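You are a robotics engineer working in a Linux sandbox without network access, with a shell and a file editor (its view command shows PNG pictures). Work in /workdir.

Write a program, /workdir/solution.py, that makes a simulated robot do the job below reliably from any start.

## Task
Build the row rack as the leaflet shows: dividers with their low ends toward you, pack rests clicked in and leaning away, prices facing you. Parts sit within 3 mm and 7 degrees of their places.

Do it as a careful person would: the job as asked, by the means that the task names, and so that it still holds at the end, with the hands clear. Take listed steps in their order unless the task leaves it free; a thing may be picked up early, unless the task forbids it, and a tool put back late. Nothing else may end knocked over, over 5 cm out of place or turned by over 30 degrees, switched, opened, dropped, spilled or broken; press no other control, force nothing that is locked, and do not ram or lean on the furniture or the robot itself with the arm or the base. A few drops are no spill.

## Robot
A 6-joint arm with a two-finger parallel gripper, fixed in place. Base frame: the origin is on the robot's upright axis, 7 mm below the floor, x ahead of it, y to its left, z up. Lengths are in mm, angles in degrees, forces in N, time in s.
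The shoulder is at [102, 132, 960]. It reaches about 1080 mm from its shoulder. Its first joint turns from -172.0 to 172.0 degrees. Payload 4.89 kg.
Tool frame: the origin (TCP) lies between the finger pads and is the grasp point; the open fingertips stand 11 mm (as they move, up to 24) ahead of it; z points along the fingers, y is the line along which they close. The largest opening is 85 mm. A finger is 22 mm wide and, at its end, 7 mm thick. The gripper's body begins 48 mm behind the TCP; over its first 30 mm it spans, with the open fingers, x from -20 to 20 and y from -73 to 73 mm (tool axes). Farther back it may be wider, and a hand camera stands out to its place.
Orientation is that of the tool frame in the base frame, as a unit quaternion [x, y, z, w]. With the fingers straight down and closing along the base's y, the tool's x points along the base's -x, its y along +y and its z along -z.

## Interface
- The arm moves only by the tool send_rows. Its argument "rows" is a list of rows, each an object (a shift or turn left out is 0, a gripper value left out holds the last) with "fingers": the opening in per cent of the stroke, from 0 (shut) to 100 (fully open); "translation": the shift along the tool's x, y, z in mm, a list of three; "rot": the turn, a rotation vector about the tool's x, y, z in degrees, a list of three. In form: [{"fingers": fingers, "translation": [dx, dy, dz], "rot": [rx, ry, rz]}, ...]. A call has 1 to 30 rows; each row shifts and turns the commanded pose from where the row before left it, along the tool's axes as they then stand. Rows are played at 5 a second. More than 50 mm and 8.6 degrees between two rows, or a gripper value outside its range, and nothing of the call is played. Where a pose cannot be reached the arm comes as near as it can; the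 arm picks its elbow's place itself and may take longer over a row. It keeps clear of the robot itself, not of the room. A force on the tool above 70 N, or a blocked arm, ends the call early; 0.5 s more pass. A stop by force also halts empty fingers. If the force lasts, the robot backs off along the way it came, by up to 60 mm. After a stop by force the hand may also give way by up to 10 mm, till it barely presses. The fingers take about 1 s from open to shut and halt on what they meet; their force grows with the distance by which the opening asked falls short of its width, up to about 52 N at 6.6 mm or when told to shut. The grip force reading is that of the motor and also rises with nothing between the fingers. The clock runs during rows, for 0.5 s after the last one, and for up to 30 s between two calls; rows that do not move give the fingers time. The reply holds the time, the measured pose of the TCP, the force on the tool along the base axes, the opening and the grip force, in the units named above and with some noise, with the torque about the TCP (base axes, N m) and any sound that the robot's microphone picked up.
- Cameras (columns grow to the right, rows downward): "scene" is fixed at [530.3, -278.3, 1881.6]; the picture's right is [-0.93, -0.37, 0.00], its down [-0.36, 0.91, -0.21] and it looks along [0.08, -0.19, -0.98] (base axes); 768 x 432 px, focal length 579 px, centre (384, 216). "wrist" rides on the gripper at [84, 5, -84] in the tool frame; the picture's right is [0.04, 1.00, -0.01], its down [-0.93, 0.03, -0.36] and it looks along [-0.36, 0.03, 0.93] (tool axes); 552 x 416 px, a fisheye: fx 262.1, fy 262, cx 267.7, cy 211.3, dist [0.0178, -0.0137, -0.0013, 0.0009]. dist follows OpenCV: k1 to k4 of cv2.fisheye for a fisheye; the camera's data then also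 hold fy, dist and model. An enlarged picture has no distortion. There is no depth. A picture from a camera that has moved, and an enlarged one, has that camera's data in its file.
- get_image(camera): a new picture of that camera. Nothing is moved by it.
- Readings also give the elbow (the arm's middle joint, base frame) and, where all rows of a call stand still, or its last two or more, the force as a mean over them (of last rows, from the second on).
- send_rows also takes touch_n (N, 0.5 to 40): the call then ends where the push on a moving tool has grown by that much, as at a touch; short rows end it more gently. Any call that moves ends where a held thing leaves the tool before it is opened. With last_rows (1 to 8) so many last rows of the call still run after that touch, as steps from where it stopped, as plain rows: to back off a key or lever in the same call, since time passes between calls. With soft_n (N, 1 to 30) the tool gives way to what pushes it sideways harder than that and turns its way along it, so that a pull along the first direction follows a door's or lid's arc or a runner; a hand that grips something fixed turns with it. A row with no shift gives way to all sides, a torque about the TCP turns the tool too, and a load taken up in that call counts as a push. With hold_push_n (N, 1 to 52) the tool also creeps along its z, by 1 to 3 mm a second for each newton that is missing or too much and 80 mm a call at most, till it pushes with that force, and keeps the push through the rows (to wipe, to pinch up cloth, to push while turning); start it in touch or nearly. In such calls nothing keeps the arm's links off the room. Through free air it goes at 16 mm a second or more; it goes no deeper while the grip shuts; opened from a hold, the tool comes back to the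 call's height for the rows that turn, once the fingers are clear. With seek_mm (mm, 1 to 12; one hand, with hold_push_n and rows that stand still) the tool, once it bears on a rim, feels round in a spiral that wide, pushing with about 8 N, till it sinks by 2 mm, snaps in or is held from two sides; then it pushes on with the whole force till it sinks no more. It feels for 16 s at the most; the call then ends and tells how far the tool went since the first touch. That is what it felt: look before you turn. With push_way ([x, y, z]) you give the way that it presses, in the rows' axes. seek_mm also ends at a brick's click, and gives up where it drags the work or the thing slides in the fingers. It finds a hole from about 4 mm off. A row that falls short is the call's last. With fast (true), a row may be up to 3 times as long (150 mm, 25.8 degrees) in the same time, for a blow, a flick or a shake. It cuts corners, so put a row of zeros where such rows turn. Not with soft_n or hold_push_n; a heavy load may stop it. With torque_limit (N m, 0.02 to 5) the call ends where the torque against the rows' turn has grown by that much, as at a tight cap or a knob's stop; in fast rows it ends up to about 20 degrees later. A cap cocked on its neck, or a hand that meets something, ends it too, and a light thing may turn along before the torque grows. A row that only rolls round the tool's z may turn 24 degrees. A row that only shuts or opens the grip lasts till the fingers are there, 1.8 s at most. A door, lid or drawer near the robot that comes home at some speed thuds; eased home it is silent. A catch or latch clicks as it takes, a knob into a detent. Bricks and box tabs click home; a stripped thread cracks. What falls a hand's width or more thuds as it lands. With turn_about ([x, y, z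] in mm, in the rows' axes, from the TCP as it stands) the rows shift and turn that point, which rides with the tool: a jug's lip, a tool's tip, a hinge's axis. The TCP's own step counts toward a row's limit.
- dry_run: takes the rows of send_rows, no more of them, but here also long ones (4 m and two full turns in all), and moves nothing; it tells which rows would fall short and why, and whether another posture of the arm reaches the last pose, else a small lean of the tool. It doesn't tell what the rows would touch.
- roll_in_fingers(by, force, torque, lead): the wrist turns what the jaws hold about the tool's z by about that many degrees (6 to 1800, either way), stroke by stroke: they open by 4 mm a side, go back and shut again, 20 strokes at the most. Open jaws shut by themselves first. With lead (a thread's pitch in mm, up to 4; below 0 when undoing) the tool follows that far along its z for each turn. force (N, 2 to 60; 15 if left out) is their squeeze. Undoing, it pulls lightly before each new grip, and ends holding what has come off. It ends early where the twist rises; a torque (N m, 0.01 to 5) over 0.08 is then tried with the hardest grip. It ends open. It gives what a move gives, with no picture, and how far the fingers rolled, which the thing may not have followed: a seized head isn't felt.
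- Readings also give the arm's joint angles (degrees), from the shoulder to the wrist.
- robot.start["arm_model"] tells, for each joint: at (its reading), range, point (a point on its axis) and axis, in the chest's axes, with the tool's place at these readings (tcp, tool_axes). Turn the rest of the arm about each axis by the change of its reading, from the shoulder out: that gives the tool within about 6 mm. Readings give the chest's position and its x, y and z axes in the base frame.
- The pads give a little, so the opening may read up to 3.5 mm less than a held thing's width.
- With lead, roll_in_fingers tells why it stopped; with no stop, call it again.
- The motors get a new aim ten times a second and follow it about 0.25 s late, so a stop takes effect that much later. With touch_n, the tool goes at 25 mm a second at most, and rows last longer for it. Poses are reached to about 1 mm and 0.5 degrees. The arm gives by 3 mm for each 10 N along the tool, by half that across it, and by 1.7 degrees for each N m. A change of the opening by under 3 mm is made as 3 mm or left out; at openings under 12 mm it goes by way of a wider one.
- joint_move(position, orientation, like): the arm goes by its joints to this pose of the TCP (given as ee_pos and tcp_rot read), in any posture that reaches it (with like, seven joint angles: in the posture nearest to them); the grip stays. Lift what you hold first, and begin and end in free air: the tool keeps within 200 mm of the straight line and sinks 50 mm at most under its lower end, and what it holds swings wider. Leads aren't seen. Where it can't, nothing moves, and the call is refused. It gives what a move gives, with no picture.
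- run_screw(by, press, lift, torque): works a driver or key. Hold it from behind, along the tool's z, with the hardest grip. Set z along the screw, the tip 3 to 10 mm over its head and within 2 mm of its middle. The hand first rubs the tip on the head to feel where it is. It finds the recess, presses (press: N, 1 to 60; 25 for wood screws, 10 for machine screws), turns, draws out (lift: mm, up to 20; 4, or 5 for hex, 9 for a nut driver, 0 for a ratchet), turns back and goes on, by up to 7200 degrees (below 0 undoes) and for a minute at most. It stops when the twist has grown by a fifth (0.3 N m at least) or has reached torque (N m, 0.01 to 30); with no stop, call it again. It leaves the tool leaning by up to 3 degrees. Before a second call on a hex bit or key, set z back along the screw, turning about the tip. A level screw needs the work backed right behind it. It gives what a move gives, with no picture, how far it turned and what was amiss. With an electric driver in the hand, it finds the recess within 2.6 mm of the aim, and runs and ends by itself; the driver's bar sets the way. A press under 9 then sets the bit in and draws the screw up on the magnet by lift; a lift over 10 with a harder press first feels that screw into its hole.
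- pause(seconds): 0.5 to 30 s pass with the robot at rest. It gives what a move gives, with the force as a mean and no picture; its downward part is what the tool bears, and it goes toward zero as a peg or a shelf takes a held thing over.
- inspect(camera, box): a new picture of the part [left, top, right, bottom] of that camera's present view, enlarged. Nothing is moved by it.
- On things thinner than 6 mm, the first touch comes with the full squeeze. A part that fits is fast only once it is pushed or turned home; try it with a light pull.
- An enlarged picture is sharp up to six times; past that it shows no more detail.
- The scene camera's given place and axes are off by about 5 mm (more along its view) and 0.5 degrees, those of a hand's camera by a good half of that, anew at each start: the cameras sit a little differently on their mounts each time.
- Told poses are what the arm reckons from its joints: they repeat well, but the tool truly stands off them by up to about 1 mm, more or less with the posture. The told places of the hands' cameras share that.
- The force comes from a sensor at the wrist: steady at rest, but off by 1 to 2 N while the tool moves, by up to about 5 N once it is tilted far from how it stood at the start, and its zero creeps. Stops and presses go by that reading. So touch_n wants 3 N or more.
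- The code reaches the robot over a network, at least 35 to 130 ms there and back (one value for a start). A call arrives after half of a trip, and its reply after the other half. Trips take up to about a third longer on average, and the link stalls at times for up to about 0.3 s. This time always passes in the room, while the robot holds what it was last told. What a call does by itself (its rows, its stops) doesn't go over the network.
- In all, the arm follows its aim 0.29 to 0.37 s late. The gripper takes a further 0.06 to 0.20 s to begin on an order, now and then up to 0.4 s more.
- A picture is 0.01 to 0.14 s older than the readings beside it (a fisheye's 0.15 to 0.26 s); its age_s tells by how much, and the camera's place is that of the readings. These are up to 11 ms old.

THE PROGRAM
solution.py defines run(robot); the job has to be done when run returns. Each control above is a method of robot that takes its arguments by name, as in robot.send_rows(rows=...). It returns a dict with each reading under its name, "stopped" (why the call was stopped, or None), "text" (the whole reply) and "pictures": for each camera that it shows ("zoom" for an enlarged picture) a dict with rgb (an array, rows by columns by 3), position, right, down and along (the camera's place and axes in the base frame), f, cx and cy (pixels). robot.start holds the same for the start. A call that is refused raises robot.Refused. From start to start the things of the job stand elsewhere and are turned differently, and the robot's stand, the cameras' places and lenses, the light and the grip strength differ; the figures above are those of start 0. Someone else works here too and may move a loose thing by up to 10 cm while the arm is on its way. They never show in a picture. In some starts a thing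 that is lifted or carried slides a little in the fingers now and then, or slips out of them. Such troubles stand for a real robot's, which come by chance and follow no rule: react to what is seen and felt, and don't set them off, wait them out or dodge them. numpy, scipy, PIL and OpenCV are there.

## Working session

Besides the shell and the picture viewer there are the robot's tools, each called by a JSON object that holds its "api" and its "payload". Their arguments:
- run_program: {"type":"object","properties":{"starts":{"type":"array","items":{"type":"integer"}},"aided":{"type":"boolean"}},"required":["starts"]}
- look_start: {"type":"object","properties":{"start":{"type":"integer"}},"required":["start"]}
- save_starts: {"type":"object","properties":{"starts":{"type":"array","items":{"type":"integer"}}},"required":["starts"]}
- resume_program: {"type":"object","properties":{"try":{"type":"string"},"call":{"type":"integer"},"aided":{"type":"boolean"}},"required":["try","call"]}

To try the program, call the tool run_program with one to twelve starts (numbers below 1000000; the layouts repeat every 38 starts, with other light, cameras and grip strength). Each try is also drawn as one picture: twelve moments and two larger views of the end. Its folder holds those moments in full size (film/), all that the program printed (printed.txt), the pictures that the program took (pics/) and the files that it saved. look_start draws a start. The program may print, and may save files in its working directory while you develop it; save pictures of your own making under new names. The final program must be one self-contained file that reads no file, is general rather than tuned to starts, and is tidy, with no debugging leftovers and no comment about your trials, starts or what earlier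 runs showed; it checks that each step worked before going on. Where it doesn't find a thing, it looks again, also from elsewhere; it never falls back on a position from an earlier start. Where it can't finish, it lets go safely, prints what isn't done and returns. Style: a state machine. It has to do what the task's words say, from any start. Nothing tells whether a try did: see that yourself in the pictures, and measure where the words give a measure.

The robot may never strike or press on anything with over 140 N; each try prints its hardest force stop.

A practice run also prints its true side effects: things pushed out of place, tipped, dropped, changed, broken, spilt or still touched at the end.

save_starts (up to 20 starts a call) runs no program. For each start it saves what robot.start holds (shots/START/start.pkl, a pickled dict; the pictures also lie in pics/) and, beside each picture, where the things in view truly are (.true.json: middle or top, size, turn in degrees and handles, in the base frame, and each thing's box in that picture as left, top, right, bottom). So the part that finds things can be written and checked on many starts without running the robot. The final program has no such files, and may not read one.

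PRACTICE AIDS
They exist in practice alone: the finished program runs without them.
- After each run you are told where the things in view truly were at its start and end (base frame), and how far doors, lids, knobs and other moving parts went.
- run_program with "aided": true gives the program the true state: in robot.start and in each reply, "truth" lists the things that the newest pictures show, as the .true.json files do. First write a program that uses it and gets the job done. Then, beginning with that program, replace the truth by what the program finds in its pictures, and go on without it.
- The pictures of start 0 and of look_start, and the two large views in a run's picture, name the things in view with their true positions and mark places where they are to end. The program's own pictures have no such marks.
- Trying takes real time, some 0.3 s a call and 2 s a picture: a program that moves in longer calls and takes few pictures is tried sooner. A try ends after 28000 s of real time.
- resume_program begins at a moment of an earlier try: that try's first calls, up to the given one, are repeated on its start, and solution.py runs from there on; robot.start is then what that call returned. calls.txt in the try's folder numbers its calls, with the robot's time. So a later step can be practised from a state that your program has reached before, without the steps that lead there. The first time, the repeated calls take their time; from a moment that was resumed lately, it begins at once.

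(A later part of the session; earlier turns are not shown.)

View /tmp/m.png

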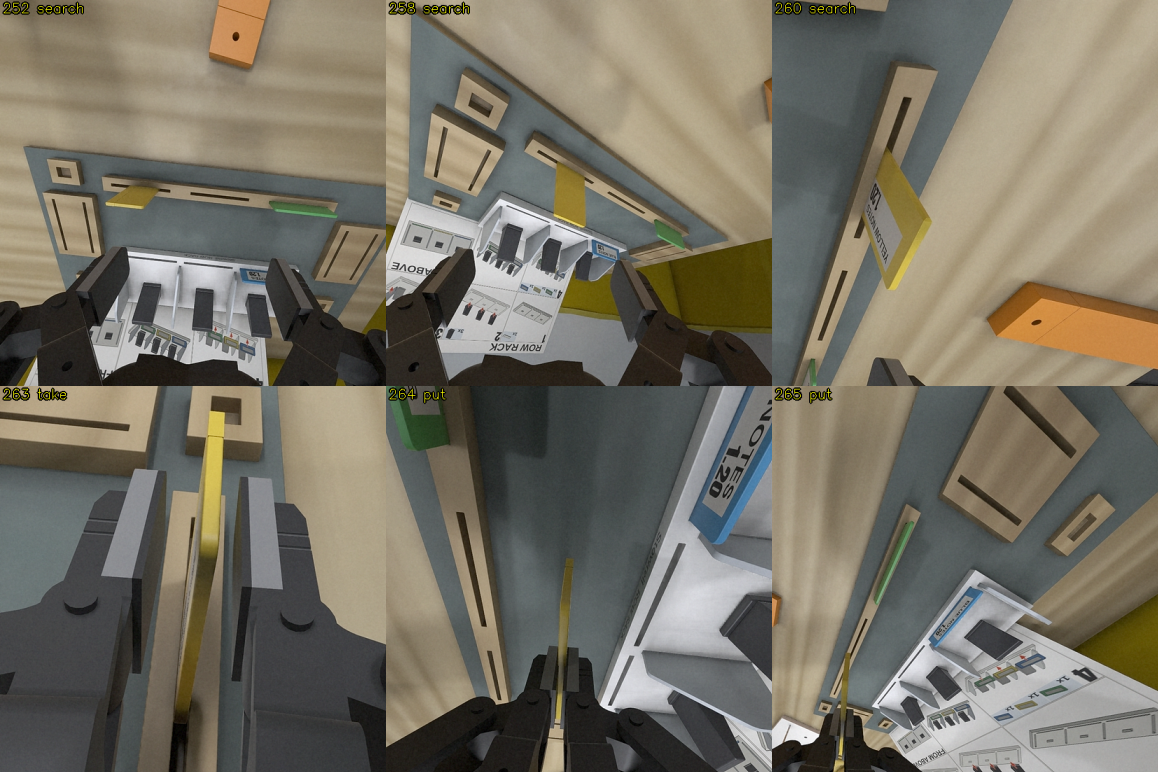

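```bash
cd /workdir && ls && wc -l src/*.py && ls -d */047* 2>/dev/null | head -20; cat dev/mk.sh; cat dev/tr.sh
```

```text
dev
lay.py
mont.py
ortho_all.py
pics
pics.bin
runs
shots
solution.py
src
start0
trace.txt
   237 src/10_geom.py
   196 src/20_arm.py
   292 src/30_vision.py
   178 src/40_kit.py
   230 src/50_world.py
   123 src/60_survey.py
   209 src/65_find.py
    52 src/66_clutter.py
   100 src/67_track.py
   145 src/70_plan.py
   169 src/80_handle.py
   129 src/85_room.py
   267 src/90_job.py
  2327 total
runs/047_start152014
runs/047_start152023
runs/047_start152027
runs/047_start152028
runs/047_start152032
runs/047_start152033
runs/047_start152037
runs/047_start190009
runs/047_start190011
runs/047_start190021
runs/047_start190030
runs/047_start190035
cd /workdir; cat src/*.py dev/hook.py "$@" > solution.py; python -c "import ast;ast.parse(open('solution.py').read())"
# tr.sh run from to [all] : trace between two robot times
awk -v a=$2 -v b=$3 '$1>=a && $1<=b' /workdir/runs/$1*/trace.txt | grep -vE "^ *[0-9.]+ [A-Z]+ [0-9]* real" | (if [ -z "$4" ]; then grep -vE '#|host|still|off place'; else cat; fi) | sed -E 's/np.float64//g; s/array//g; s/vs guess.*//; s/ +/ /g; s/stopped in row/st/' | cut -c1-130
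```

```bash
cd /workdir && cat src/90_job.py
```

```text
# --------------------------------------------------------------------------- the job, as a state machine

MOST_ROUNDS = 3          # of looking for the kit, and of checking the finished rack
MOST_MISSES = 4          # mishaps with a part in the hand, after which it is put aside
MOST_TRIES = 30          # takes and mishaps after which a part is given up
MOST_MISHAPS = 40        # mishaps in all, after which the job is given up
TOLERANCE = (2.6, 5.5)   # how far off its home, in mm and degrees, a part may be seen


class State(enum.Enum):
    SURVEY = enum.auto()     # find the base and the board, calibrate the cameras
    STOCK = enum.auto()      # read the leaflet, find the parts, map what else stands about
    CHOOSE = enum.auto()     # name the next part
    LOCATE = enum.auto()     # measure where it is
    SEARCH = enum.auto()     # look for it if it isn't where it was
    JUDGE = enum.auto()      # tell whether it sits in a home of its
    PLAN = enum.auto()       # choose a grip and a place, or a drag
    DRAG = enum.auto()       # slide it to where it can be taken
    SLIDE = enum.auto()      # slide the base out of its way, or back again
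    TAKE = enum.auto()       # lift it
    PUT = enum.auto()        # set it into its home, or down on its way there
    RETHINK = enum.auto()    # after a failed put: measure the grip anew and choose a place anew
    ASIDE = enum.auto()      # where that doesn't help: put it on the table
    WITHDRAW = enum.auto()   # where the arm finds no way: draw back by feel
    INSPECT = enum.auto()    # check the whole rack
    FINISH = enum.auto()     # tell what isn't done, empty the hand and draw it back
    DONE = enum.auto()


def sits_in(part, T, home, leeway=1.0):
    """Whether a part seen at pose T is in a home; it can't truly be lower than the home's floor."""
    off = shift(*-part.shape.middle) @ inverse(home.T) @ T @ shift(*part.shape.middle)
    off[2, 3] = max(off[2, 3], off[2, 3] / 3)
    return np.all(np.divide(gap(np.eye(4), off), TOLERANCE) < leeway)


class Builder:
    """Each state is the method of its name, which gives the next state or raises Trouble."""

    def __init__(self, robot):
        self.arm = Arm(robot)
        self.eyes = Eyes(robot, self.arm)
        self.mover = Mover(self.arm, self.eyes)
        self.world = self.part = self.match = self.hop = self.track = None
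        self.failed_looks = self.misses = self.mishaps = self.inspections = 0
        self.views = []
        self.slides = []   # the poses that the base is yet to be slid to, the next one last

    def run(self):
        state = State.SURVEY
        while state is not State.DONE:
            try:
                state = getattr(self, state.name.lower())()
            except Trouble as trouble:
                print(f"{state.name}: {trouble}")
                state = self.after(state, trouble)

    def after(self, state, trouble):
        """The state to go on with after a trouble."""
        if state in (State.SURVEY, State.STOCK):
            self.failed_looks += 1
            return State.SURVEY if self.failed_looks < MOST_ROUNDS else State.FINISH
        if state in (State.INSPECT, State.FINISH):
            return State(state.value + 1)
        self.mishaps, self.failed_looks = self.mishaps + 1, self.failed_looks + isinstance(trouble, Lost)
        if self.mishaps > MOST_MISHAPS or self.failed_looks > 2 * MOST_ROUNDS:
            return State.FINISH
        if state is State.SLIDE:
            return State.CHOOSE
        part = self.part
        part.tries, self.misses = part.tries + 1, self.misses + 1
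        if isinstance(trouble, Blocked):   # what was mapped right beside the part may be the part itself
            off = part.shape.distance(apply(inverse(part.T), self.world.clutter))
            self.world.clutter, part.blocked = self.world.clutter[off > 20], part.blocked + 1
        if isinstance(trouble, Dropped) and self.mover.load:
            part.T, part.last_spot, self.mover.load = None, self.arm.tool[:3, 3], None
            part.haunts = [T for T in (self.match.T, self.hop.place.T) if np.hypot(*(T - self.arm.tool)[:2, 3]) < 70]
        return State.WITHDRAW if isinstance(trouble, Stuck) and state is not State.WITHDRAW else self.go_on()

    def go_on(self):
        if not self.mover.load:
            return State.CHOOSE
        if self.misses <= MOST_MISSES:
            return State.RETHINK
        return State.ASIDE if self.misses <= 2 * MOST_MISSES else State.FINISH

    def survey(self):
        self.mover.park()
        self.world, self.views = survey(self.mover, self.eyes, 25 * self.failed_looks)
        return State.STOCK

    def stock(self):
        world, reliefs = self.world, overviews(self.mover, self.eyes, 25 * self.failed_looks)
        from_wrist = [relief.view for relief in reliefs]
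        views = [*self.views[1:], *from_wrist, *scene_tiles(self.mover, self.eyes)]
        place_leaflet(world, views)
        world.parts = kit_parts(world, self.arm, read_leaflet(world, views), backdrops(world, from_wrist))
        take_stock(views, world, np.vstack([relief.points for relief in reliefs]))
        world.clutter = clutter_in(world, reliefs)
        return State.CHOOSE

    def choose(self):
        left = [part for part in self.world.parts if not part.home and part.tries < MOST_TRIES and part.blocked < 5]
        steps = [part.kind for part in left]
        left.sort(key=lambda part: (part.blocked > 2, steps.index(part.kind), part.blocked > 1))
        self.part = left[0] if left else None
        if self.part:
            return State.LOCATE
        if self.slides and all(part.home for part in self.world.parts):
            return State.SLIDE
        return State.INSPECT if self.inspections < MOST_ROUNDS else State.FINISH

    def locate(self):
        part, self.match = self.part, Match()
        if part.T is not None:
            part.last_spot, part.haunts = part.middle, [part.T]
        return State.JUDGE if self.check(part.haunts) > SURE else State.SEARCH

    def check(self, guesses):
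        """Looks closely at guessed poses till the part is surely found; gives the best score so far."""
        for guess in guesses:
            if self.match.score <= SURE:
                self.match = best_of([self.match, look_closely(self.mover, self.eyes, self.part, guess)])
        return self.match.score

    def search(self):
        mover, eyes, part = self.mover, self.eyes, self.part
        part.T, part.price_seen = None, False
        if part.last_spot is not None and self.check(candidates_near(mover, eyes, part, part.last_spot)) > SEEN:
            return State.JUDGE
        if self.check(candidates_anywhere(mover, eyes, part)) > SEEN:
            return State.JUDGE
        part.tries += MOST_TRIES // 2
        raise Trouble(f"a {part.kind.name} is nowhere to be seen")

    def judge(self):
        part, world, views = self.part, self.world, self.match.views
        part.T = self.match.T
        world.clutter = unexplained(world, world.clutter)
        if part.kind.name != "pack rest" and part.kind.lies(part.T):
            lying = world.terrain(but=part).settled(part.kind, part.T)
            part.T = lying if np.all(np.less(gap(lying, part.T), (3, 5))) else part.T
        if part.kind.name == "fence":
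            turn_by_price(views, world, part)
        home = min(part.homes, key=lambda place: gap(place.T, part.T)[0])
        near_home = gap(home.T, part.T)[0] < 15
        if near_home and track_host(views, self.mover, world.base, 12) and sits_in(part, part.T, home):
            if part.kind.name == "fence" and not part.price_seen:
                raise Trouble("the price on the fence is not to be seen")
            if part.kind.name != "pack rest" or part.fast:
                part.home = home
        return State.CHOOSE if part.home else State.PLAN

    def plan(self):
        part, world = self.part, self.world
        self.hop = plan_hop(self.arm, world, part)
        if self.hop.cost > AWKWARD and part.kind.lies(part.T):
            if not self.slides and hemmed_in(world, part):
                self.slides = [world.base.T, world.base.T @ shift(y=SLIDE_BACK)]
                return State.SLIDE
            self.track = plan_drag(self.arm, world, part, self.hop.cost - 20)
            if self.track is not None:
                return State.DRAG
        if self.hop.place is None:
            raise Blocked(f"there is no way to take the {part.kind.name} home")
        return State.TAKE

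    def drag(self):
        part = self.part
        drag(self.mover, self.track)
        part.T, part.tries = self.track[-1] @ inverse(self.track[0]) @ part.T, part.tries + 1
        part.T = self.world.terrain(but=part).settled(part.kind, shift(z=20) @ part.T)
        part.drag_aims.append(part.T)
        return State.CHOOSE

    def slide(self):
        distance = (inverse(self.world.base.T) @ self.slides.pop())[1, 3]
        if abs(distance) > 8:
            slide_base(self.mover, distance)
            find_hosts(self.mover, self.eyes)
        return State.CHOOSE

    def take(self):
        part, (_, tool, grip, _) = self.part, self.hop
        part.tries += 1
        self.arm.bad_poses.append(tool)
        self.mover.travel([shift(*HOVER * way_out(tool)) @ tool], part.kind.widths[grip] + CLEARANCE)
        if not still_there(self.eyes.zoom("wrist", part.corners), self.world, part):
            raise Trouble(f"the {part.kind.name} is no longer where it was")
        try:
            take(self.mover, part, tool, grip)
        except Trouble:
            if not self.mover.load:
                let_go(self.mover, part)
            raise
        self.arm.bad_poses.pop()
        part.drag_aims, self.misses = [], 0
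        return State.PUT

    def put(self):
        arm, mover, part, place = self.arm, self.mover, self.part, self.hop.place
        bring_over(mover, self.eyes, part, place)
        free, arm.heard = arm.force, ""
        if not lower(mover, place):
            arm.ease(free)
            if lift(arm, free):
                arm.nudge(20 * Z, 10)
                arm.settle_aim()
            else:
                let_go(mover, part)
            raise Trouble(f"the {part.kind.name} did not go in")
        clicked = part.kind.name == "pack rest" and place in part.homes and click_in(arm, place, free)
        arm.ease(free)
        let_go(mover, part)
        part.fast = clicked and arm.heard.rfind("pop") <= arm.heard.rfind("snap")
        return State.CHOOSE

    def rethink(self):
        part, grip, grips = self.part, self.hop.grip, self.part.kind.grips
        self.arm.bad_poses.append(self.hop.place.T @ grips[grip])
        if self.misses > 1:
            find_hosts(self.mover, self.eyes)
        show_load(self.mover, self.eyes, part)
        off = [sum(gap(inverse(self.mover.load.T), T)) for T in grips]
        grip = np.argmin(off) if off[grip] > 20 else grip
        place = ways_home(self.arm, self.world, part, np.where(np.arange(len(grips)) == grip, 0, np.inf))[1][grip]
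        if place is None:
            return State.ASIDE
        self.hop = self.hop._replace(grip=grip, place=place)
        return State.PUT

    def aside(self):
        set_aside(self.mover, self.part, self.hop.tool)
        return State.CHOOSE

    def withdraw(self):
        arm, rise = self.arm, np.clip(self.world.board.T[2, 3] + 180 - self.arm.tool[2, 3], 0, 50)
        arm.nudge(rise * Z + (70 - rise) * unit((arm.kinematics.origin - arm.tool[:3, 3]) * (1, 1, 0)), touch_n=8)
        self.mover.park()
        return self.go_on()

    def inspect(self):
        world, self.inspections = self.world, self.inspections + 1
        views = views_of(self.mover, self.eyes, world.base.corners, 330, 50, 3)
        if not track_host(views, self.mover, world.base, 12):
            find_hosts(self.mover, self.eyes)
        fitted = [part for part in world.parts if part.home]
        for part in fitted:
            match = best_match(views, world, part, [part.T @ turn(X * lean) for lean in (-3, 0, 3)])
            if match.score < SEEN or not sits_in(part, match.T, part.home, 1.4):
                part.home = None
        return State.FINISH if all(part.home for part in fitted) else State.CHOOSE

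    def finish(self):
        parts = self.world.parts if self.world else []
        missing = [part.kind.name for part in parts if not part.home] if parts else ["any part"]
        print("Not fitted: " + ", ".join(missing) if missing else "The rack is built.")
        if self.mover.load:
            self.aside()
        self.mover.park()
        return State.DONE


def run(robot):
    Builder(robot).run()
```

```bash
cd /workdir && sh dev/tr.sh 047_start152023 1490 1545 a; ls runs/047_start152023; awk '$2>=1505 && $2<=1530' runs/047_start152023/calls.txt | head -30; head -3 runs/047_start152023/calls.txt
```

```text
1501.0 match 0.70 [260, 261, 262] [ 79.9 -82.8 24.9 122.6 -0.9 126.3] 
1501.0 price True
1501.0 plan 11 grip 9 w 4 cost 0 tilt 76 -> home [ 0. -51. -10.] tilt 16 0.8s
1511.5 still True 263 0.75
1514.7 #977 12 {'touch_n': 6} [-0.4 -0.2 -0.5] F [-1.3 0.8 -0.9] o 15.9 
1516.1 #978 1 [-0.3 1.6 -0.4] F [ 2. 0.3 -2. ] o 4.1 
1517.9 #979 4 {'touch_n': 15} [-0.4 -0.2 17.5] F [-1.2 0.7 -2.8] o 3.5 
1517.9 took [0.5 0. 0.3 0. 0.1 0. ]
1526.5 host False [264] [0.22 0.18 0.13] [ 0. 0. -0. 0. -0. 0.]
1535.5 host False [265, 266, 267] [0.23 0.38 0.3 ] [-0. 0. 0. 0. 0. 0.]
1535.5 host True [265, 266, 267] [0.62 0.6 0.86] [-4.5 62.1 0. 0. -0. -2.4]
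1535.5 host False [265, 266, 267] [0.18 0.12 0.22] [ 0. 0. -0. 0. -0. 0.]
1535.5 host True [265, 266, 267] [0.36 0.48 0.67] [-2.3 60.7 0.1 -0. -0. -2.5]
1535.5 !! PUT: the place has been moved
calls.txt
film
film.png
log.pkl
pics
pics.bin
printed.txt
solution.py
trace.txt
974 1510.6 s send_rows
975 1511.5 s send_rows
976 1511.5 s inspect
977 1514.7 s send_rows
978 1516.1 s send_rows
979 1517.9 s send_rows
980 1518.0 s dry_run
981 1524.7 s send_rows
982 1526.5 s send_rows
983 1526.5 s inspect
984 1526.9 s dry_run
985 1529.6 s send_rows
986 1529.7 s inspect
987 1529.9 s dry_run
1 0.1 s dry_run
2 2.8 s send_rows
3 2.8 s get_image
```

```bash
cd /workdir && cat src/50_world.py src/85_room.py; cat dev/lib.py
```

```text
# --------------------------------------------------------------------------- what stands where

MARGINS = (0.0, 1.5, 3.0, 6.0, 9.0, 15.0)   # sideways clearances that are told apart
BODY_LEVEL = 3                              # the hand's body always keeps at least this one of them
LEDGE = 3.5                                 # a lying part doesn't slide up a step this high
TALLEST = 125.0                             # what has not been looked at is taken to be this high
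BACK_WALL = 320.0                           # nothing goes farther back than the leaflet's top
HEADROOM, HEADROOM_FROM = 570.0, -60.0      # the arm stays this low over the back of the table


class Terrain:
    """The heights of all that stands on the table, mapped in the board's frame."""
    CELL, LOW, HIGH = 1.5, np.array([-720.0, -600.0]), np.array([840.0, 420.0])

    def __init__(self, board, table, things, clutter=()):
        self.into = inverse(board)
        heights = np.full(self.cells(self.HIGH) + 1, table, np.float32)
        clutter = apply(self.into, np.reshape(clutter, (-1, 3)))
        np.maximum.at(heights, tuple(self.cells(clutter).T), clutter[:, 2])
        heights = cv2.morphologyEx(cv2.dilate(heights, None), cv2.MORPH_CLOSE, np.ones((25, 25)))
        heights[:, self.cells(np.array([0, BACK_WALL]))[1]:] = 2000
        for thing in things:
            for solid in thing.shape.solids:
                self.add(heights, apply(self.into @ thing.T, solid))
        self.levels = [cv2.dilate(heights, cv2.getStructuringElement(cv2.MORPH_ELLIPSE, (size, size)))
                       for size in (2 * int(margin / self.CELL) + 1 for margin in MARGINS)]
        reach = np.hypot(*np.mgrid[-5:6, -5:6]) * 8 * self.CELL
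        self.for_links = ndimage.grey_dilation(self.levels[-1][::8, ::8], footprint=reach < LINK_RADIUS,
                                               structure=np.sqrt(np.maximum(LINK_RADIUS ** 2 - reach ** 2, 0)))

    def cells(self, points):
        return ((np.clip(points[..., :2], self.LOW, self.HIGH) - self.LOW) / self.CELL + 0.5).astype(int)

    def add(self, heights, corners):
        cells = self.cells(corners)
        low, high = cells.min(axis=0), cells.max(axis=0) + 1
        covered = np.zeros(high - low, np.uint8)
        cv2.fillConvexPoly(covered, cv2.convexHull((cells - low)[:, ::-1].astype(np.int32)), 1)
        inside = np.argwhere(covered) + low
        planes = ConvexHull(corners).equations
        planes = planes[planes[:, 2] > 0.15]
        top = (-((inside * self.CELL + self.LOW) @ planes[:, :2].T + planes[:, 3]) / planes[:, 2]).min(axis=1)
        heights[tuple(inside.T)] = np.maximum(heights[tuple(inside.T)], top)

    def above(self, points, level=0):
        """How high points are over the heights within one of the margins."""
        points = apply(self.into, points)
        cells = self.cells(points)
        return points[..., 2] - self.levels[level][cells[..., 0], cells[..., 1]]

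    def settled(self, kind, T):
        """The pose into which a lying part sinks and tips when it is pressed down at its centre."""
        centre, points = apply(T, kind.centre), apply(T, kind.bulk)
        above = self.above(points)
        ground = np.column_stack([(points - centre)[:, :2], -above])[above > -LEDGE]
        planes = ConvexHull(np.vstack([ground, block(0, 0, 9, 9, (-999, -998))])).equations
        *normal, offset = max(planes[planes[:, 2] > 1e-6], key=lambda plane: plane[3] / plane[2])
        return shift(z=-offset / normal[2]) @ turn_about(np.degrees(np.cross(Z, normal)), centre) @ T

    def clears_links(self, spheres):
        spheres = apply(self.into, spheres)
        cells = self.cells(spheres) // 8
        low_enough = (spheres[..., 2] + LINK_RADIUS < HEADROOM) | (spheres[..., 1] + LINK_RADIUS < HEADROOM_FROM)
        return np.all(low_enough & (spheres[..., 2] > self.for_links[cells[..., 0], cells[..., 1]] + 5), axis=-1)

    def room(self, poses, hand):
        """The widest margin that the hand keeps at each pose; negative where it would hit something."""
        room, alive = np.full(len(poses), -1.0), np.arange(len(poses))
        for level, margin in enumerate(MARGINS):
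            alive = alive[self.above(apply(poses[alive], hand.finger_points), level).min(axis=1) > 0]
            if level == 0 or level > BODY_LEVEL:
                alive = alive[self.above(apply(poses[alive], hand.body_points), max(level, BODY_LEVEL)).min(axis=1) > 2]
            room[alive] = margin
        return room


class Part(Thing):
    """A part of the kit; its pose is None while it is held or lost."""

    def __init__(self, kind, likeness, homes):
        super().__init__(kind.shape, None)
        self.kind, self.likeness, self.homes = kind, likeness, homes
        self.home = None          # the one of its homes that it has been seen to sit in
        self.last_spot = None     # where it was when it got lost
        self.haunts = []          # poses to look at first if it is lost
        self.drag_aims = []       # poses that it was to be dragged to since it was last lifted
        self.fast = False         # whether it has clicked in, or has withstood a pull, where it now is
        self.price_seen = False   # whether a fence's price has shown which way round and up it is
        self.tries = 0            # takes, drags and mishaps
        self.blocked = 0          # how often no way was found to take it


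class World:
    """All that is known of the table."""

    def __init__(self, base, scale):
        self.scale = scale
        self.base = Thing(base_shape(scale), base)
        self.board = Thing(board_shape(scale), levelled(base))
        self.leaflet = Thing(leaflet_shape(850, 1.08), self.on_board(*LEAFLET_FOOT) @ turn(X * LEAFLET_SLOPE))
        self.parts = []
        self.clutter = None   # points on things that don't belong to the kit, once they have been looked for

    def on_board(self, x, y, z):
        return self.board.T @ shift(*self.scale * np.array([x, y, z]))

    def move(self, host, T):
        """Notes a new pose of the board or the base, and of the parts that are fitted."""
        host.T = T
        for part in self.parts:
            part.T = part.home.T if part.home else part.T

    def ground(self, points):
        """The points on the table, the board or the base under some points; narrow gaps are bridged."""
        bare = Terrain(self.board.T, TABLE_TOP * self.scale, [self.board, self.base])
        return points - np.outer(bare.above(points, len(MARGINS) - 1), Z)

    def things(self, but=None):
        return [t for t in (self.board, self.base, self.leaflet, *self.parts) if t is not but and t.T is not None]

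    def terrain(self, but=None):
        if self.clutter is None:
            return Terrain(self.board.T, TALLEST, [self.leaflet])
        return Terrain(self.board.T, TABLE_TOP * self.scale, self.things(but), self.clutter)


# --------------------------------------------------------------------------- getting about

LIFTS = (0, 25, 50, 80, 120, 170, -40)   # how far the hand may rise at the beginning and sink at the end of a way
ARCHES = (0, 6, 12, -6)                  # by how many degrees the shoulder may raise the arm in between


class Mover:
    """Takes the hand, and what it holds, clear of everything to a pose or to a place to look from."""

    def __init__(self, arm, eyes):
        self.arm, self.eyes, self.kinematics = arm, eyes, arm.kinematics
        self.world = None
        self.load = None   # the held part, with its pose in the tool frame

    def swing(self, start, end, arch=0):
        """Poses, a row apart, by which the joints turn evenly from one pose to another."""
        def path(count):
            raised = np.outer(np.sin(np.linspace(0, np.pi, count)), (0, arch, 0, arch, 0, 0))
            return self.kinematics.forward(np.linspace(first, last, count) - raised)

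        first, last = self.kinematics.solve(np.array([start, end]))[0]
        poses = path(13)
        longest = np.max([np.divide(gap(a, b), (ROW_MM, ROW_DEG)) for a, b in zip(poses, poses[1:])])
        return list(path(int(12 * longest) + 2))

    def airy(self, poses, hand, terrain, height=15.0, least_spare=1.0):
        """At which poses the arm, the hand and its load are well clear of everything."""
        points = [hand.finger_points, hand.body_points]
        if self.load:
            points.append(apply(self.load.T, self.load.shape.points))
        q, spare = self.kinematics.solve(poses)
        clear = terrain.above(apply(poses, np.vstack(points)), len(MARGINS) - 1).min(axis=1) > height
        return clear & (spare > least_spare) & terrain.clears_links(self.kinematics.spheres(q))

    def routes(self, start, goal, hand, terrain):
        """Clear ways up, across and down to a goal: those with ample room first, and of them the lowest."""
        spare = min(self.kinematics.solve(start[None])[1][0], 0) - 1.5
        lifts = sorted(itertools.product(LIFTS, LIFTS), key=lambda pair: np.abs(pair).sum())
        for height, arch, (first, last) in itertools.product((20 if self.load else 45, 10), ARCHES, lifts):
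            needs = hand, terrain, height, spare
            up, over = shift(z=first) @ start, shift(z=last) @ goal
            if self.airy(np.array([up, over]), *needs).all():
                path = self.swing(up, over, arch)
                between = [blend(a, b, 0.5) for a, b in zip(path, path[1:])]
                if self.airy(np.array([*path, *between]), *needs).all():
                    rise = self.arm.steps(start, up, 25) + [up] if first else []
                    sink = [over] + self.arm.steps(over, goal, 25) if last else []
                    yield [*rise, *path[1:], *sink]

    def travel(self, goals, opening=None):
        """Goes to the first of the goals to which there is a way."""
        hand = self.arm.hand(*sorted((self.arm.opening, opening or self.arm.opening)))
        terrain = self.world and self.world.terrain()
        for goal in goals:
            paths = self.routes(self.arm.aim, goal, hand, terrain) if terrain else [self.swing(self.arm.aim, goal)[1:]]
            path = next(filter(self.arm.can_follow, itertools.islice(paths, 12)), None)
            if path:
                self.arm.follow(path, opening, settle=3)
                self.arm.settle_aim()
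                return
        raise Stuck("there is no clear way for the arm")

    def park(self):
        """Draws the arm back to where it leaves the scene camera the freest view of the table."""
        camera, origin = self.eyes.scene_camera, self.kinematics.origin
        if self.world:
            height, watched = self.world.board.T[2, 3] + 190, apply(self.world.board.T, disc(1, 0.25) * (450, 300, 0))
        else:
            height = self.arm.aim[2, 3]
            watched = camera[:3, 3] + camera[:3, 2] * (height - 300 - camera[2, 3]) / camera[2, 2] + disc(300, 75)
        ahead = heading(watched.mean(axis=0) - origin)
        poses = np.array([shift(*origin[:2], height) @ turn(Z * (ahead + aside)) @ frame(-X, -Z, X * radius)
                          for aside in range(-30, 61, 10) for radius in (340, 400)])
        q, spare = self.kinematics.solve(poses)
        links = self.kinematics.spheres(q)[:, :, None] - camera[:3, 3]
        freedom = np.minimum(angle_between(links, watched - camera[:3, 3]), 10).mean(axis=(1, 2))
        order = np.argsort(1e-4 * np.abs(q - self.arm.joints).max(axis=1) - freedom * (spare > 0))
        self.travel(poses[order])

    def look_at(self, target, distance, earlier=(), like=None, facing=None, but=None):
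        """Aims the wrist camera at a point: from a new side, near the tool pose like, or before a plate's face."""
        board, camera = self.world.board.T, self.arm.camera
        poses = []
        for yaw, lean, aside in itertools.product(range(0, 360, 15), (0, 18, 36), (-0.4, 0, 0.4)):
            T = board @ turn(Z * yaw) @ frame(X, -Z) @ turn(-Y * lean)
            poses.append(shift(*target - apply(T @ camera, distance * unit((aside, -0.25, 1)))) @ T)
        poses = np.array(poses)
        poses = poses[self.airy(poses, self.arm.hand(STROKE), self.world.terrain())]
        q, spare = self.kinematics.solve(poses)
        eyes = (poses @ camera)[:, :3, 3]
        wish = self.kinematics.solve((self.arm.aim if like is None else like)[None])[0]
        cost = np.abs(q - wish).max(axis=1) + 0.2 * np.abs(q - wish).sum(axis=1) + 60 * ramp(spare, 8, 0)
        for view in earlier:
            cost += 400 * ramp(angle_between(eyes - target, view.eye - target), 40, 0)
        if facing is not None:
            before = unit(eyes - target) @ facing
            cost += 600 * ramp(np.abs(before) if earlier else before, 0.33, 0)
        probes = target + grid((-15, 15), (-15, 15), (0, 10))
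        for thing in self.world.things(but):
            if thing in self.world.parts and np.linalg.norm(thing.middle - target) < 150:
                cost += [150 * thing.hides(eye, probes).mean() for eye in eyes]
        self.travel(poses[np.argsort(cost)[:6]], None if self.load else STROKE)


# --------------------------------------------------------------------------- making room to take a part

AWKWARD = 42.0          # a take that costs more than this is worth a drag
DRAG_STEP = (5, 5, 6)   # mm along the board's axes, and degrees
DRAG_OPENING = 16.0
SLIDE_BACK = 40.0       # how far the base makes way for a part that has fallen in front of it
PUSH_POINTS = np.array([(0, -63.1, -6.5), (0, 63.1, -6.5), (0, 3.6, 5), (0, -49.8, 5)])   # edges, rest and fence


def top_of(kind, T):
    """Where fingertips that come down over a part's centre meet it."""
    points, centre = apply(T, kind.bulk), apply(T, kind.centre)
    return np.array([*centre[:2], points[np.hypot(*(points - centre)[:, :2].T) < 18, 2].max()])


def can_press(arm, terrain, tools):
    """At which tool poses the arm and the nearly shut hand have room."""
    q, spare = arm.kinematics.solve(tools)
    good, hand = (spare > 1) & terrain.clears_links(arm.kinematics.spheres(q)), arm.hand(DRAG_OPENING)
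    for points, level in ((hand.finger_points, 1), (hand.body_points, BODY_LEVEL)):
        good[good] = terrain.above(apply(tools[good], points), level).min(axis=1) > 1
    return good


def upsets(terrain, kind, T):
    """Whether a part that has been slid to pose T tips over or drops there."""
    return np.any(np.greater(gap(terrain.settled(kind, T), T), (4, 6)))


def drags(arm, world, part):
    """Where fingertips can slide a lying part, the nearest first: the effort, the part's pose, the tool's track.

    A track ends soon after the part tips over or drops off a ledge, since it has to be measured anew there;
    each drag that has not freed the part makes it end later.
    """
    kind, terrain = part.kind, world.terrain(but=part)
    pivot = pose(world.board.T[:3, :3], top_of(kind, part.T))
    tools = np.array([pivot @ turn(Z * yaw) @ frame(X, -Z) @ turn(Y * tilt)
                      @ shift(np.sign(tilt) * PAD / 2, 0, -tip_ahead(DRAG_OPENING))
                      for tilt in (0, -30, 30, -55, 55) for yaw in range(0, 360, 30)])
    tools = tools[can_press(arm, terrain, tools) & can_press(arm, terrain, shift(z=HOVER + 20) @ tools)]
    queue, seen = [(0, (0, 0, 0), part.T, tools[:10, None], None)], {(0, 0, 0)}
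    while queue and len(seen) < 9000:
        effort, cell, T, tracks, end = heapq.heappop(queue)
        if any(cell):
            yield effort, T, tracks[0, :end]
        caught = np.sum(terrain.above(apply(T, kind.bulk), 1) < -LEDGE)
        for axis, sign in itertools.product(range(3), (-1, 1)):
            step = sign * DRAG_STEP[axis] * np.eye(3)[axis]
            after, about = tuple(np.add(cell, step)), pivot @ shift(*cell[:2])
            motion = about @ (turn(step) if axis == 2 else shift(*step)) @ inverse(about)
            if after in seen or np.sum(terrain.above(apply(motion @ T, kind.bulk), 1) < -LEDGE) > caught:
                continue
            seen.add(after)
            lying, upset = terrain.settled(kind, motion @ T), upsets(terrain, kind, motion @ T)
            rise = top_of(kind, lying)[2] - top_of(kind, T)[2]
            tools = shift(z=rise) @ motion @ tracks[:, -1]
            longer = np.concatenate([tracks, tools[:, None]], axis=1)[can_press(arm, terrain, tools)]
            if len(longer) and kind.lies(lying):
                to_leaflet = world.leaflet.shape.distance(apply(inverse(world.leaflet.T) @ lying, kind.probes)).min()
                more = (2 if axis == 2 else 1) + 8 * upset + 3 * max(rise, 0) + 3 * ramp(to_leaflet, 25, 10)
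                cut = len(longer[0]) + 1 + 2 * len(part.drag_aims) if upset else None
                heapq.heappush(queue, (effort + more, after, lying, longer, end or cut))


def plan_drag(arm, world, part, to_beat):
    """The tool's track that brings a part to where it is the least awkward to take, if that beats a given cost."""
    terrain, best = world.terrain(but=part), None
    onward = ways_home(arm, world, part, np.full(len(part.kind.grips), 1e6))[0]
    for effort, T, track in drags(arm, world, part):
        if 0.5 * effort + 5 > to_beat:
            break
        in_vain = [np.linalg.norm(apply(T - aim, part.shape.corners), axis=1).mean() for aim in part.drag_aims]
        cost = 0.5 * effort + 12 * ramp(np.array(in_vain), 30, 10).sum()
        cost += grip_costs(arm, terrain, part.kind, T, np.isfinite(onward) & (cost < to_beat)).min()
        if cost < to_beat and not any(upsets(terrain, part.kind, shift(*off) @ T) for off in disc(6, 6)):
            to_beat, best = cost - 3, track
    return best


def drag(mover, track):
    """Sets the fingertips down on a part and slides it along, pressing all the way."""
    arm = mover.arm
    mover.travel([shift(z=HOVER) @ track[0]], DRAG_OPENING)
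    touched = arm.line(shift(z=-20) @ track[0], 4, touch_n=4)
    if touched:
        level = [arm.aim @ inverse(track[0]) @ shift(z=track[0][2, 3] - T[2, 3]) @ T for T in track]
        poses = [level[0]] * 4 + [blend(a, b, share) for a, b in zip(level, level[1:]) for share in (0.5, 1)]
        arm.follow(poses, hold_push_n=7, push_way=(-Z @ arm.aim[:3, :3]).tolist())
    arm.nudge(HOVER * Z, 10)
    arm.settle_aim()
    if not touched:
        raise Trouble("the fingertips did not meet the part")


def hemmed_in(world, part):
    """Whether a part lies between the base and the fences' holder, with room behind the base to slide it back."""
    x, y, _ = apply(inverse(world.base.T), part.middle) / world.scale
    behind = apply(world.base.T, world.scale * grid(range(-162, 163, 3), range(72, 64 + int(SLIDE_BACK), 3), [-12]))
    return abs(x) < 190 and -140 < y < -50 and world.terrain().above(behind, 2).min() > 0


def slide_base(mover, distance):
    """Pushes the base back or forth with the fingertips: by its edge, or else by the foot of a part in its middle."""
    arm, world, terrain = mover.arm, mover.world, mover.world.terrain()
    way, up = np.sign(distance) * world.base.T[:3, 1], world.base.T[:3, 2]
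    faces = apply(world.base.T, world.scale * PUSH_POINTS)
    faces = faces[terrain.above(faces + 2 * way) < 0]
    tools = np.array([frame(way, -up, face - 5 * way) @ turn(Y * tilt) @ shift(-PAD / 2, 0, -tip_ahead(DRAG_OPENING))
                      @ turn(Z * flip) for face in faces for tilt in (8, 2) for flip in (180, 0)])
    lifted = shift(*abs(distance) * way + 80 * Z) @ tools
    tools = tools[can_press(arm, terrain, tools) & can_press(arm, terrain, lifted)]
    if not len(tools):
        raise Trouble("there is no room to push the base")
    mover.travel([shift(z=HOVER + 20) @ tools[0]], DRAG_OPENING)
    start, arm.heard = arm.aim, ""
    if arm.line(tools[0], 4, touch_n=4):
        arm.line(start)
        raise Trouble("the fingertips met something on the way to the base")
    arm.nudge((abs(distance) + 6) * way, 3, touch_n=20)
    world.move(world.base, shift(*way * ((arm.tool - tools[0])[:3, 3] @ way - 5)) @ world.base.T)
    arm.nudge(-8 * way)
    arm.nudge((HOVER + 20) * Z)
    arm.settle_aim()
    for part in world.parts:
        if "pop" in arm.heard and part.home and part.fast and abs(part.home.local[0, 3]) < PITCH / 2:
            part.home, part.fast = None, False
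import pickle,json,os,sys,glob,time
sys.path.insert(0,'/workdir')
for _f in sorted(glob.glob('/workdir/src/*.py')): exec(compile(open(_f).read(),_f,'exec'))
exec(open('/workdir/dev/layouts.py').read().split('\n',1)[1])
from mont import mont
np.set_printoptions(suppress=True,precision=2,linewidth=170)
class FakeRobot:
    def __init__(s,st): s.start=st
def start_of(s): return pickle.load(open(f'/workdir/shots/{s}/start.pkl','rb'))
def draw(view,things,others=(),gain=.8,text=''):
    im=np.ascontiguousarray((255*(view.rgb[:,:,::-1]/255)**gain).astype('u1'))
    for k,t in enumerate(things):
        if t.T is None: continue
        for p in outline_in(view,t.shape,t.T,[o for o in others if o is not t])[2]:
            cv2.circle(im,tuple((p*16).round().astype(int)),14,[(0,0,255),(0,255,0),(255,0,255),(255,255,0)][k%4],-1,cv2.LINE_AA,4)
    cv2.putText(im,text,(3,18),0,.65,(0,0,0),4);cv2.putText(im,text,(3,18),0,.65,(0,255,255),1)
    return im
def load(run,fresh=False):
    d=glob.glob(f'/workdir/runs/{run}*')[0];s=int(d.split('start')[1]);L=pickle.load(open(d+'/log.pkl','rb'))
    st=L.get('start') or start_of(s);arm=Arm(FakeRobot(st));eyes=Eyes(arm.robot,arm)
    if not fresh and 'mounts' in L:
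        for k in eyes.mounts: eyes.mounts[k][:]=L['mounts'][k]
    def view(i):
        e=L['log'][i];p=dict(e['picture']);p['rgb']=cv2.imdecode(np.fromfile(d+'/pics.bin','u1',p['rgb'][1],offset=p['rgb'][0]) if isinstance(p['rgb'],tuple) else p['rgb'],1)
        arm.tool,arm.opening,arm.joints=e['tool'],e['opening'],e['joints'];arm.aim=arm.tool
        v=eyes.view('scene' if np.linalg.norm(p['position']-e['tool'][:3,3])>200 else 'wrist',p);v.tag=e['tag'];v.index=i;return v
    L['view']=view;L['tagged']=lambda *t:[view(i) for i,e in enumerate(L['log']) if e['tag'] in t];L['eyes']=eyes;L['arm']=arm;L['s']=s
    if 'tints' in L and not fresh:
        for k in eyes.tints: eyes.tints[k][:]=L['tints'][k]
    elif 'base' in L and not fresh:
        white=apply(L['base'],grid(range(-140, 141, 7), range(-35, 51, 7), [0]))
        for tint in eyes.tints.values():
            rgb=np.vstack([v.colours(white[v.shows(white)]) for v in L['tagged']('survey')[1:] if v.tint is tint]);rgb = rgb[rgb.max(axis=1) <= max(245, np.percentile(rgb.max(axis=1), 30))]
            tint*=np.median(rgb/rgb.mean(axis=1,keepdims=True).clip(1),axis=0)
    return L
exec(open('/workdir/dev/truth.py').read())
def world_at(L,i):
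    """world as it was when picture i was taken"""
    e=L['log'][i];w=World(e['world'][0],L['scale']);w.board.T=e['world'][1];w.leaflet=Thing(leaflet_shape(420,L['leaflet'][1]),L['leaflet'][0]);w.clutter=L['clutter']
    if 'behind' not in L: L['behind']=backdrops(w,[L['view'](j) for j in [j for j,q in enumerate(L['log']) if q['tag']=='stock'][:-4:3]])
    w.parts=kit_parts(w,L['arm'],L['colours'],L['behind'])
    for p,T in zip(w.parts,e['world'][2]): p.T=T
    if len(e['world'])>3:
        w.clutter=e['world'][3]
        for p,h in zip(w.parts,e['world'][4]): p.home=None if h is None else p.homes[h]
    return w,(w.parts[e['part']] if e['part'] is not None else None)
def six(D): return np.r_[D[:3,3],rotvec_of(D)].round(1)
```

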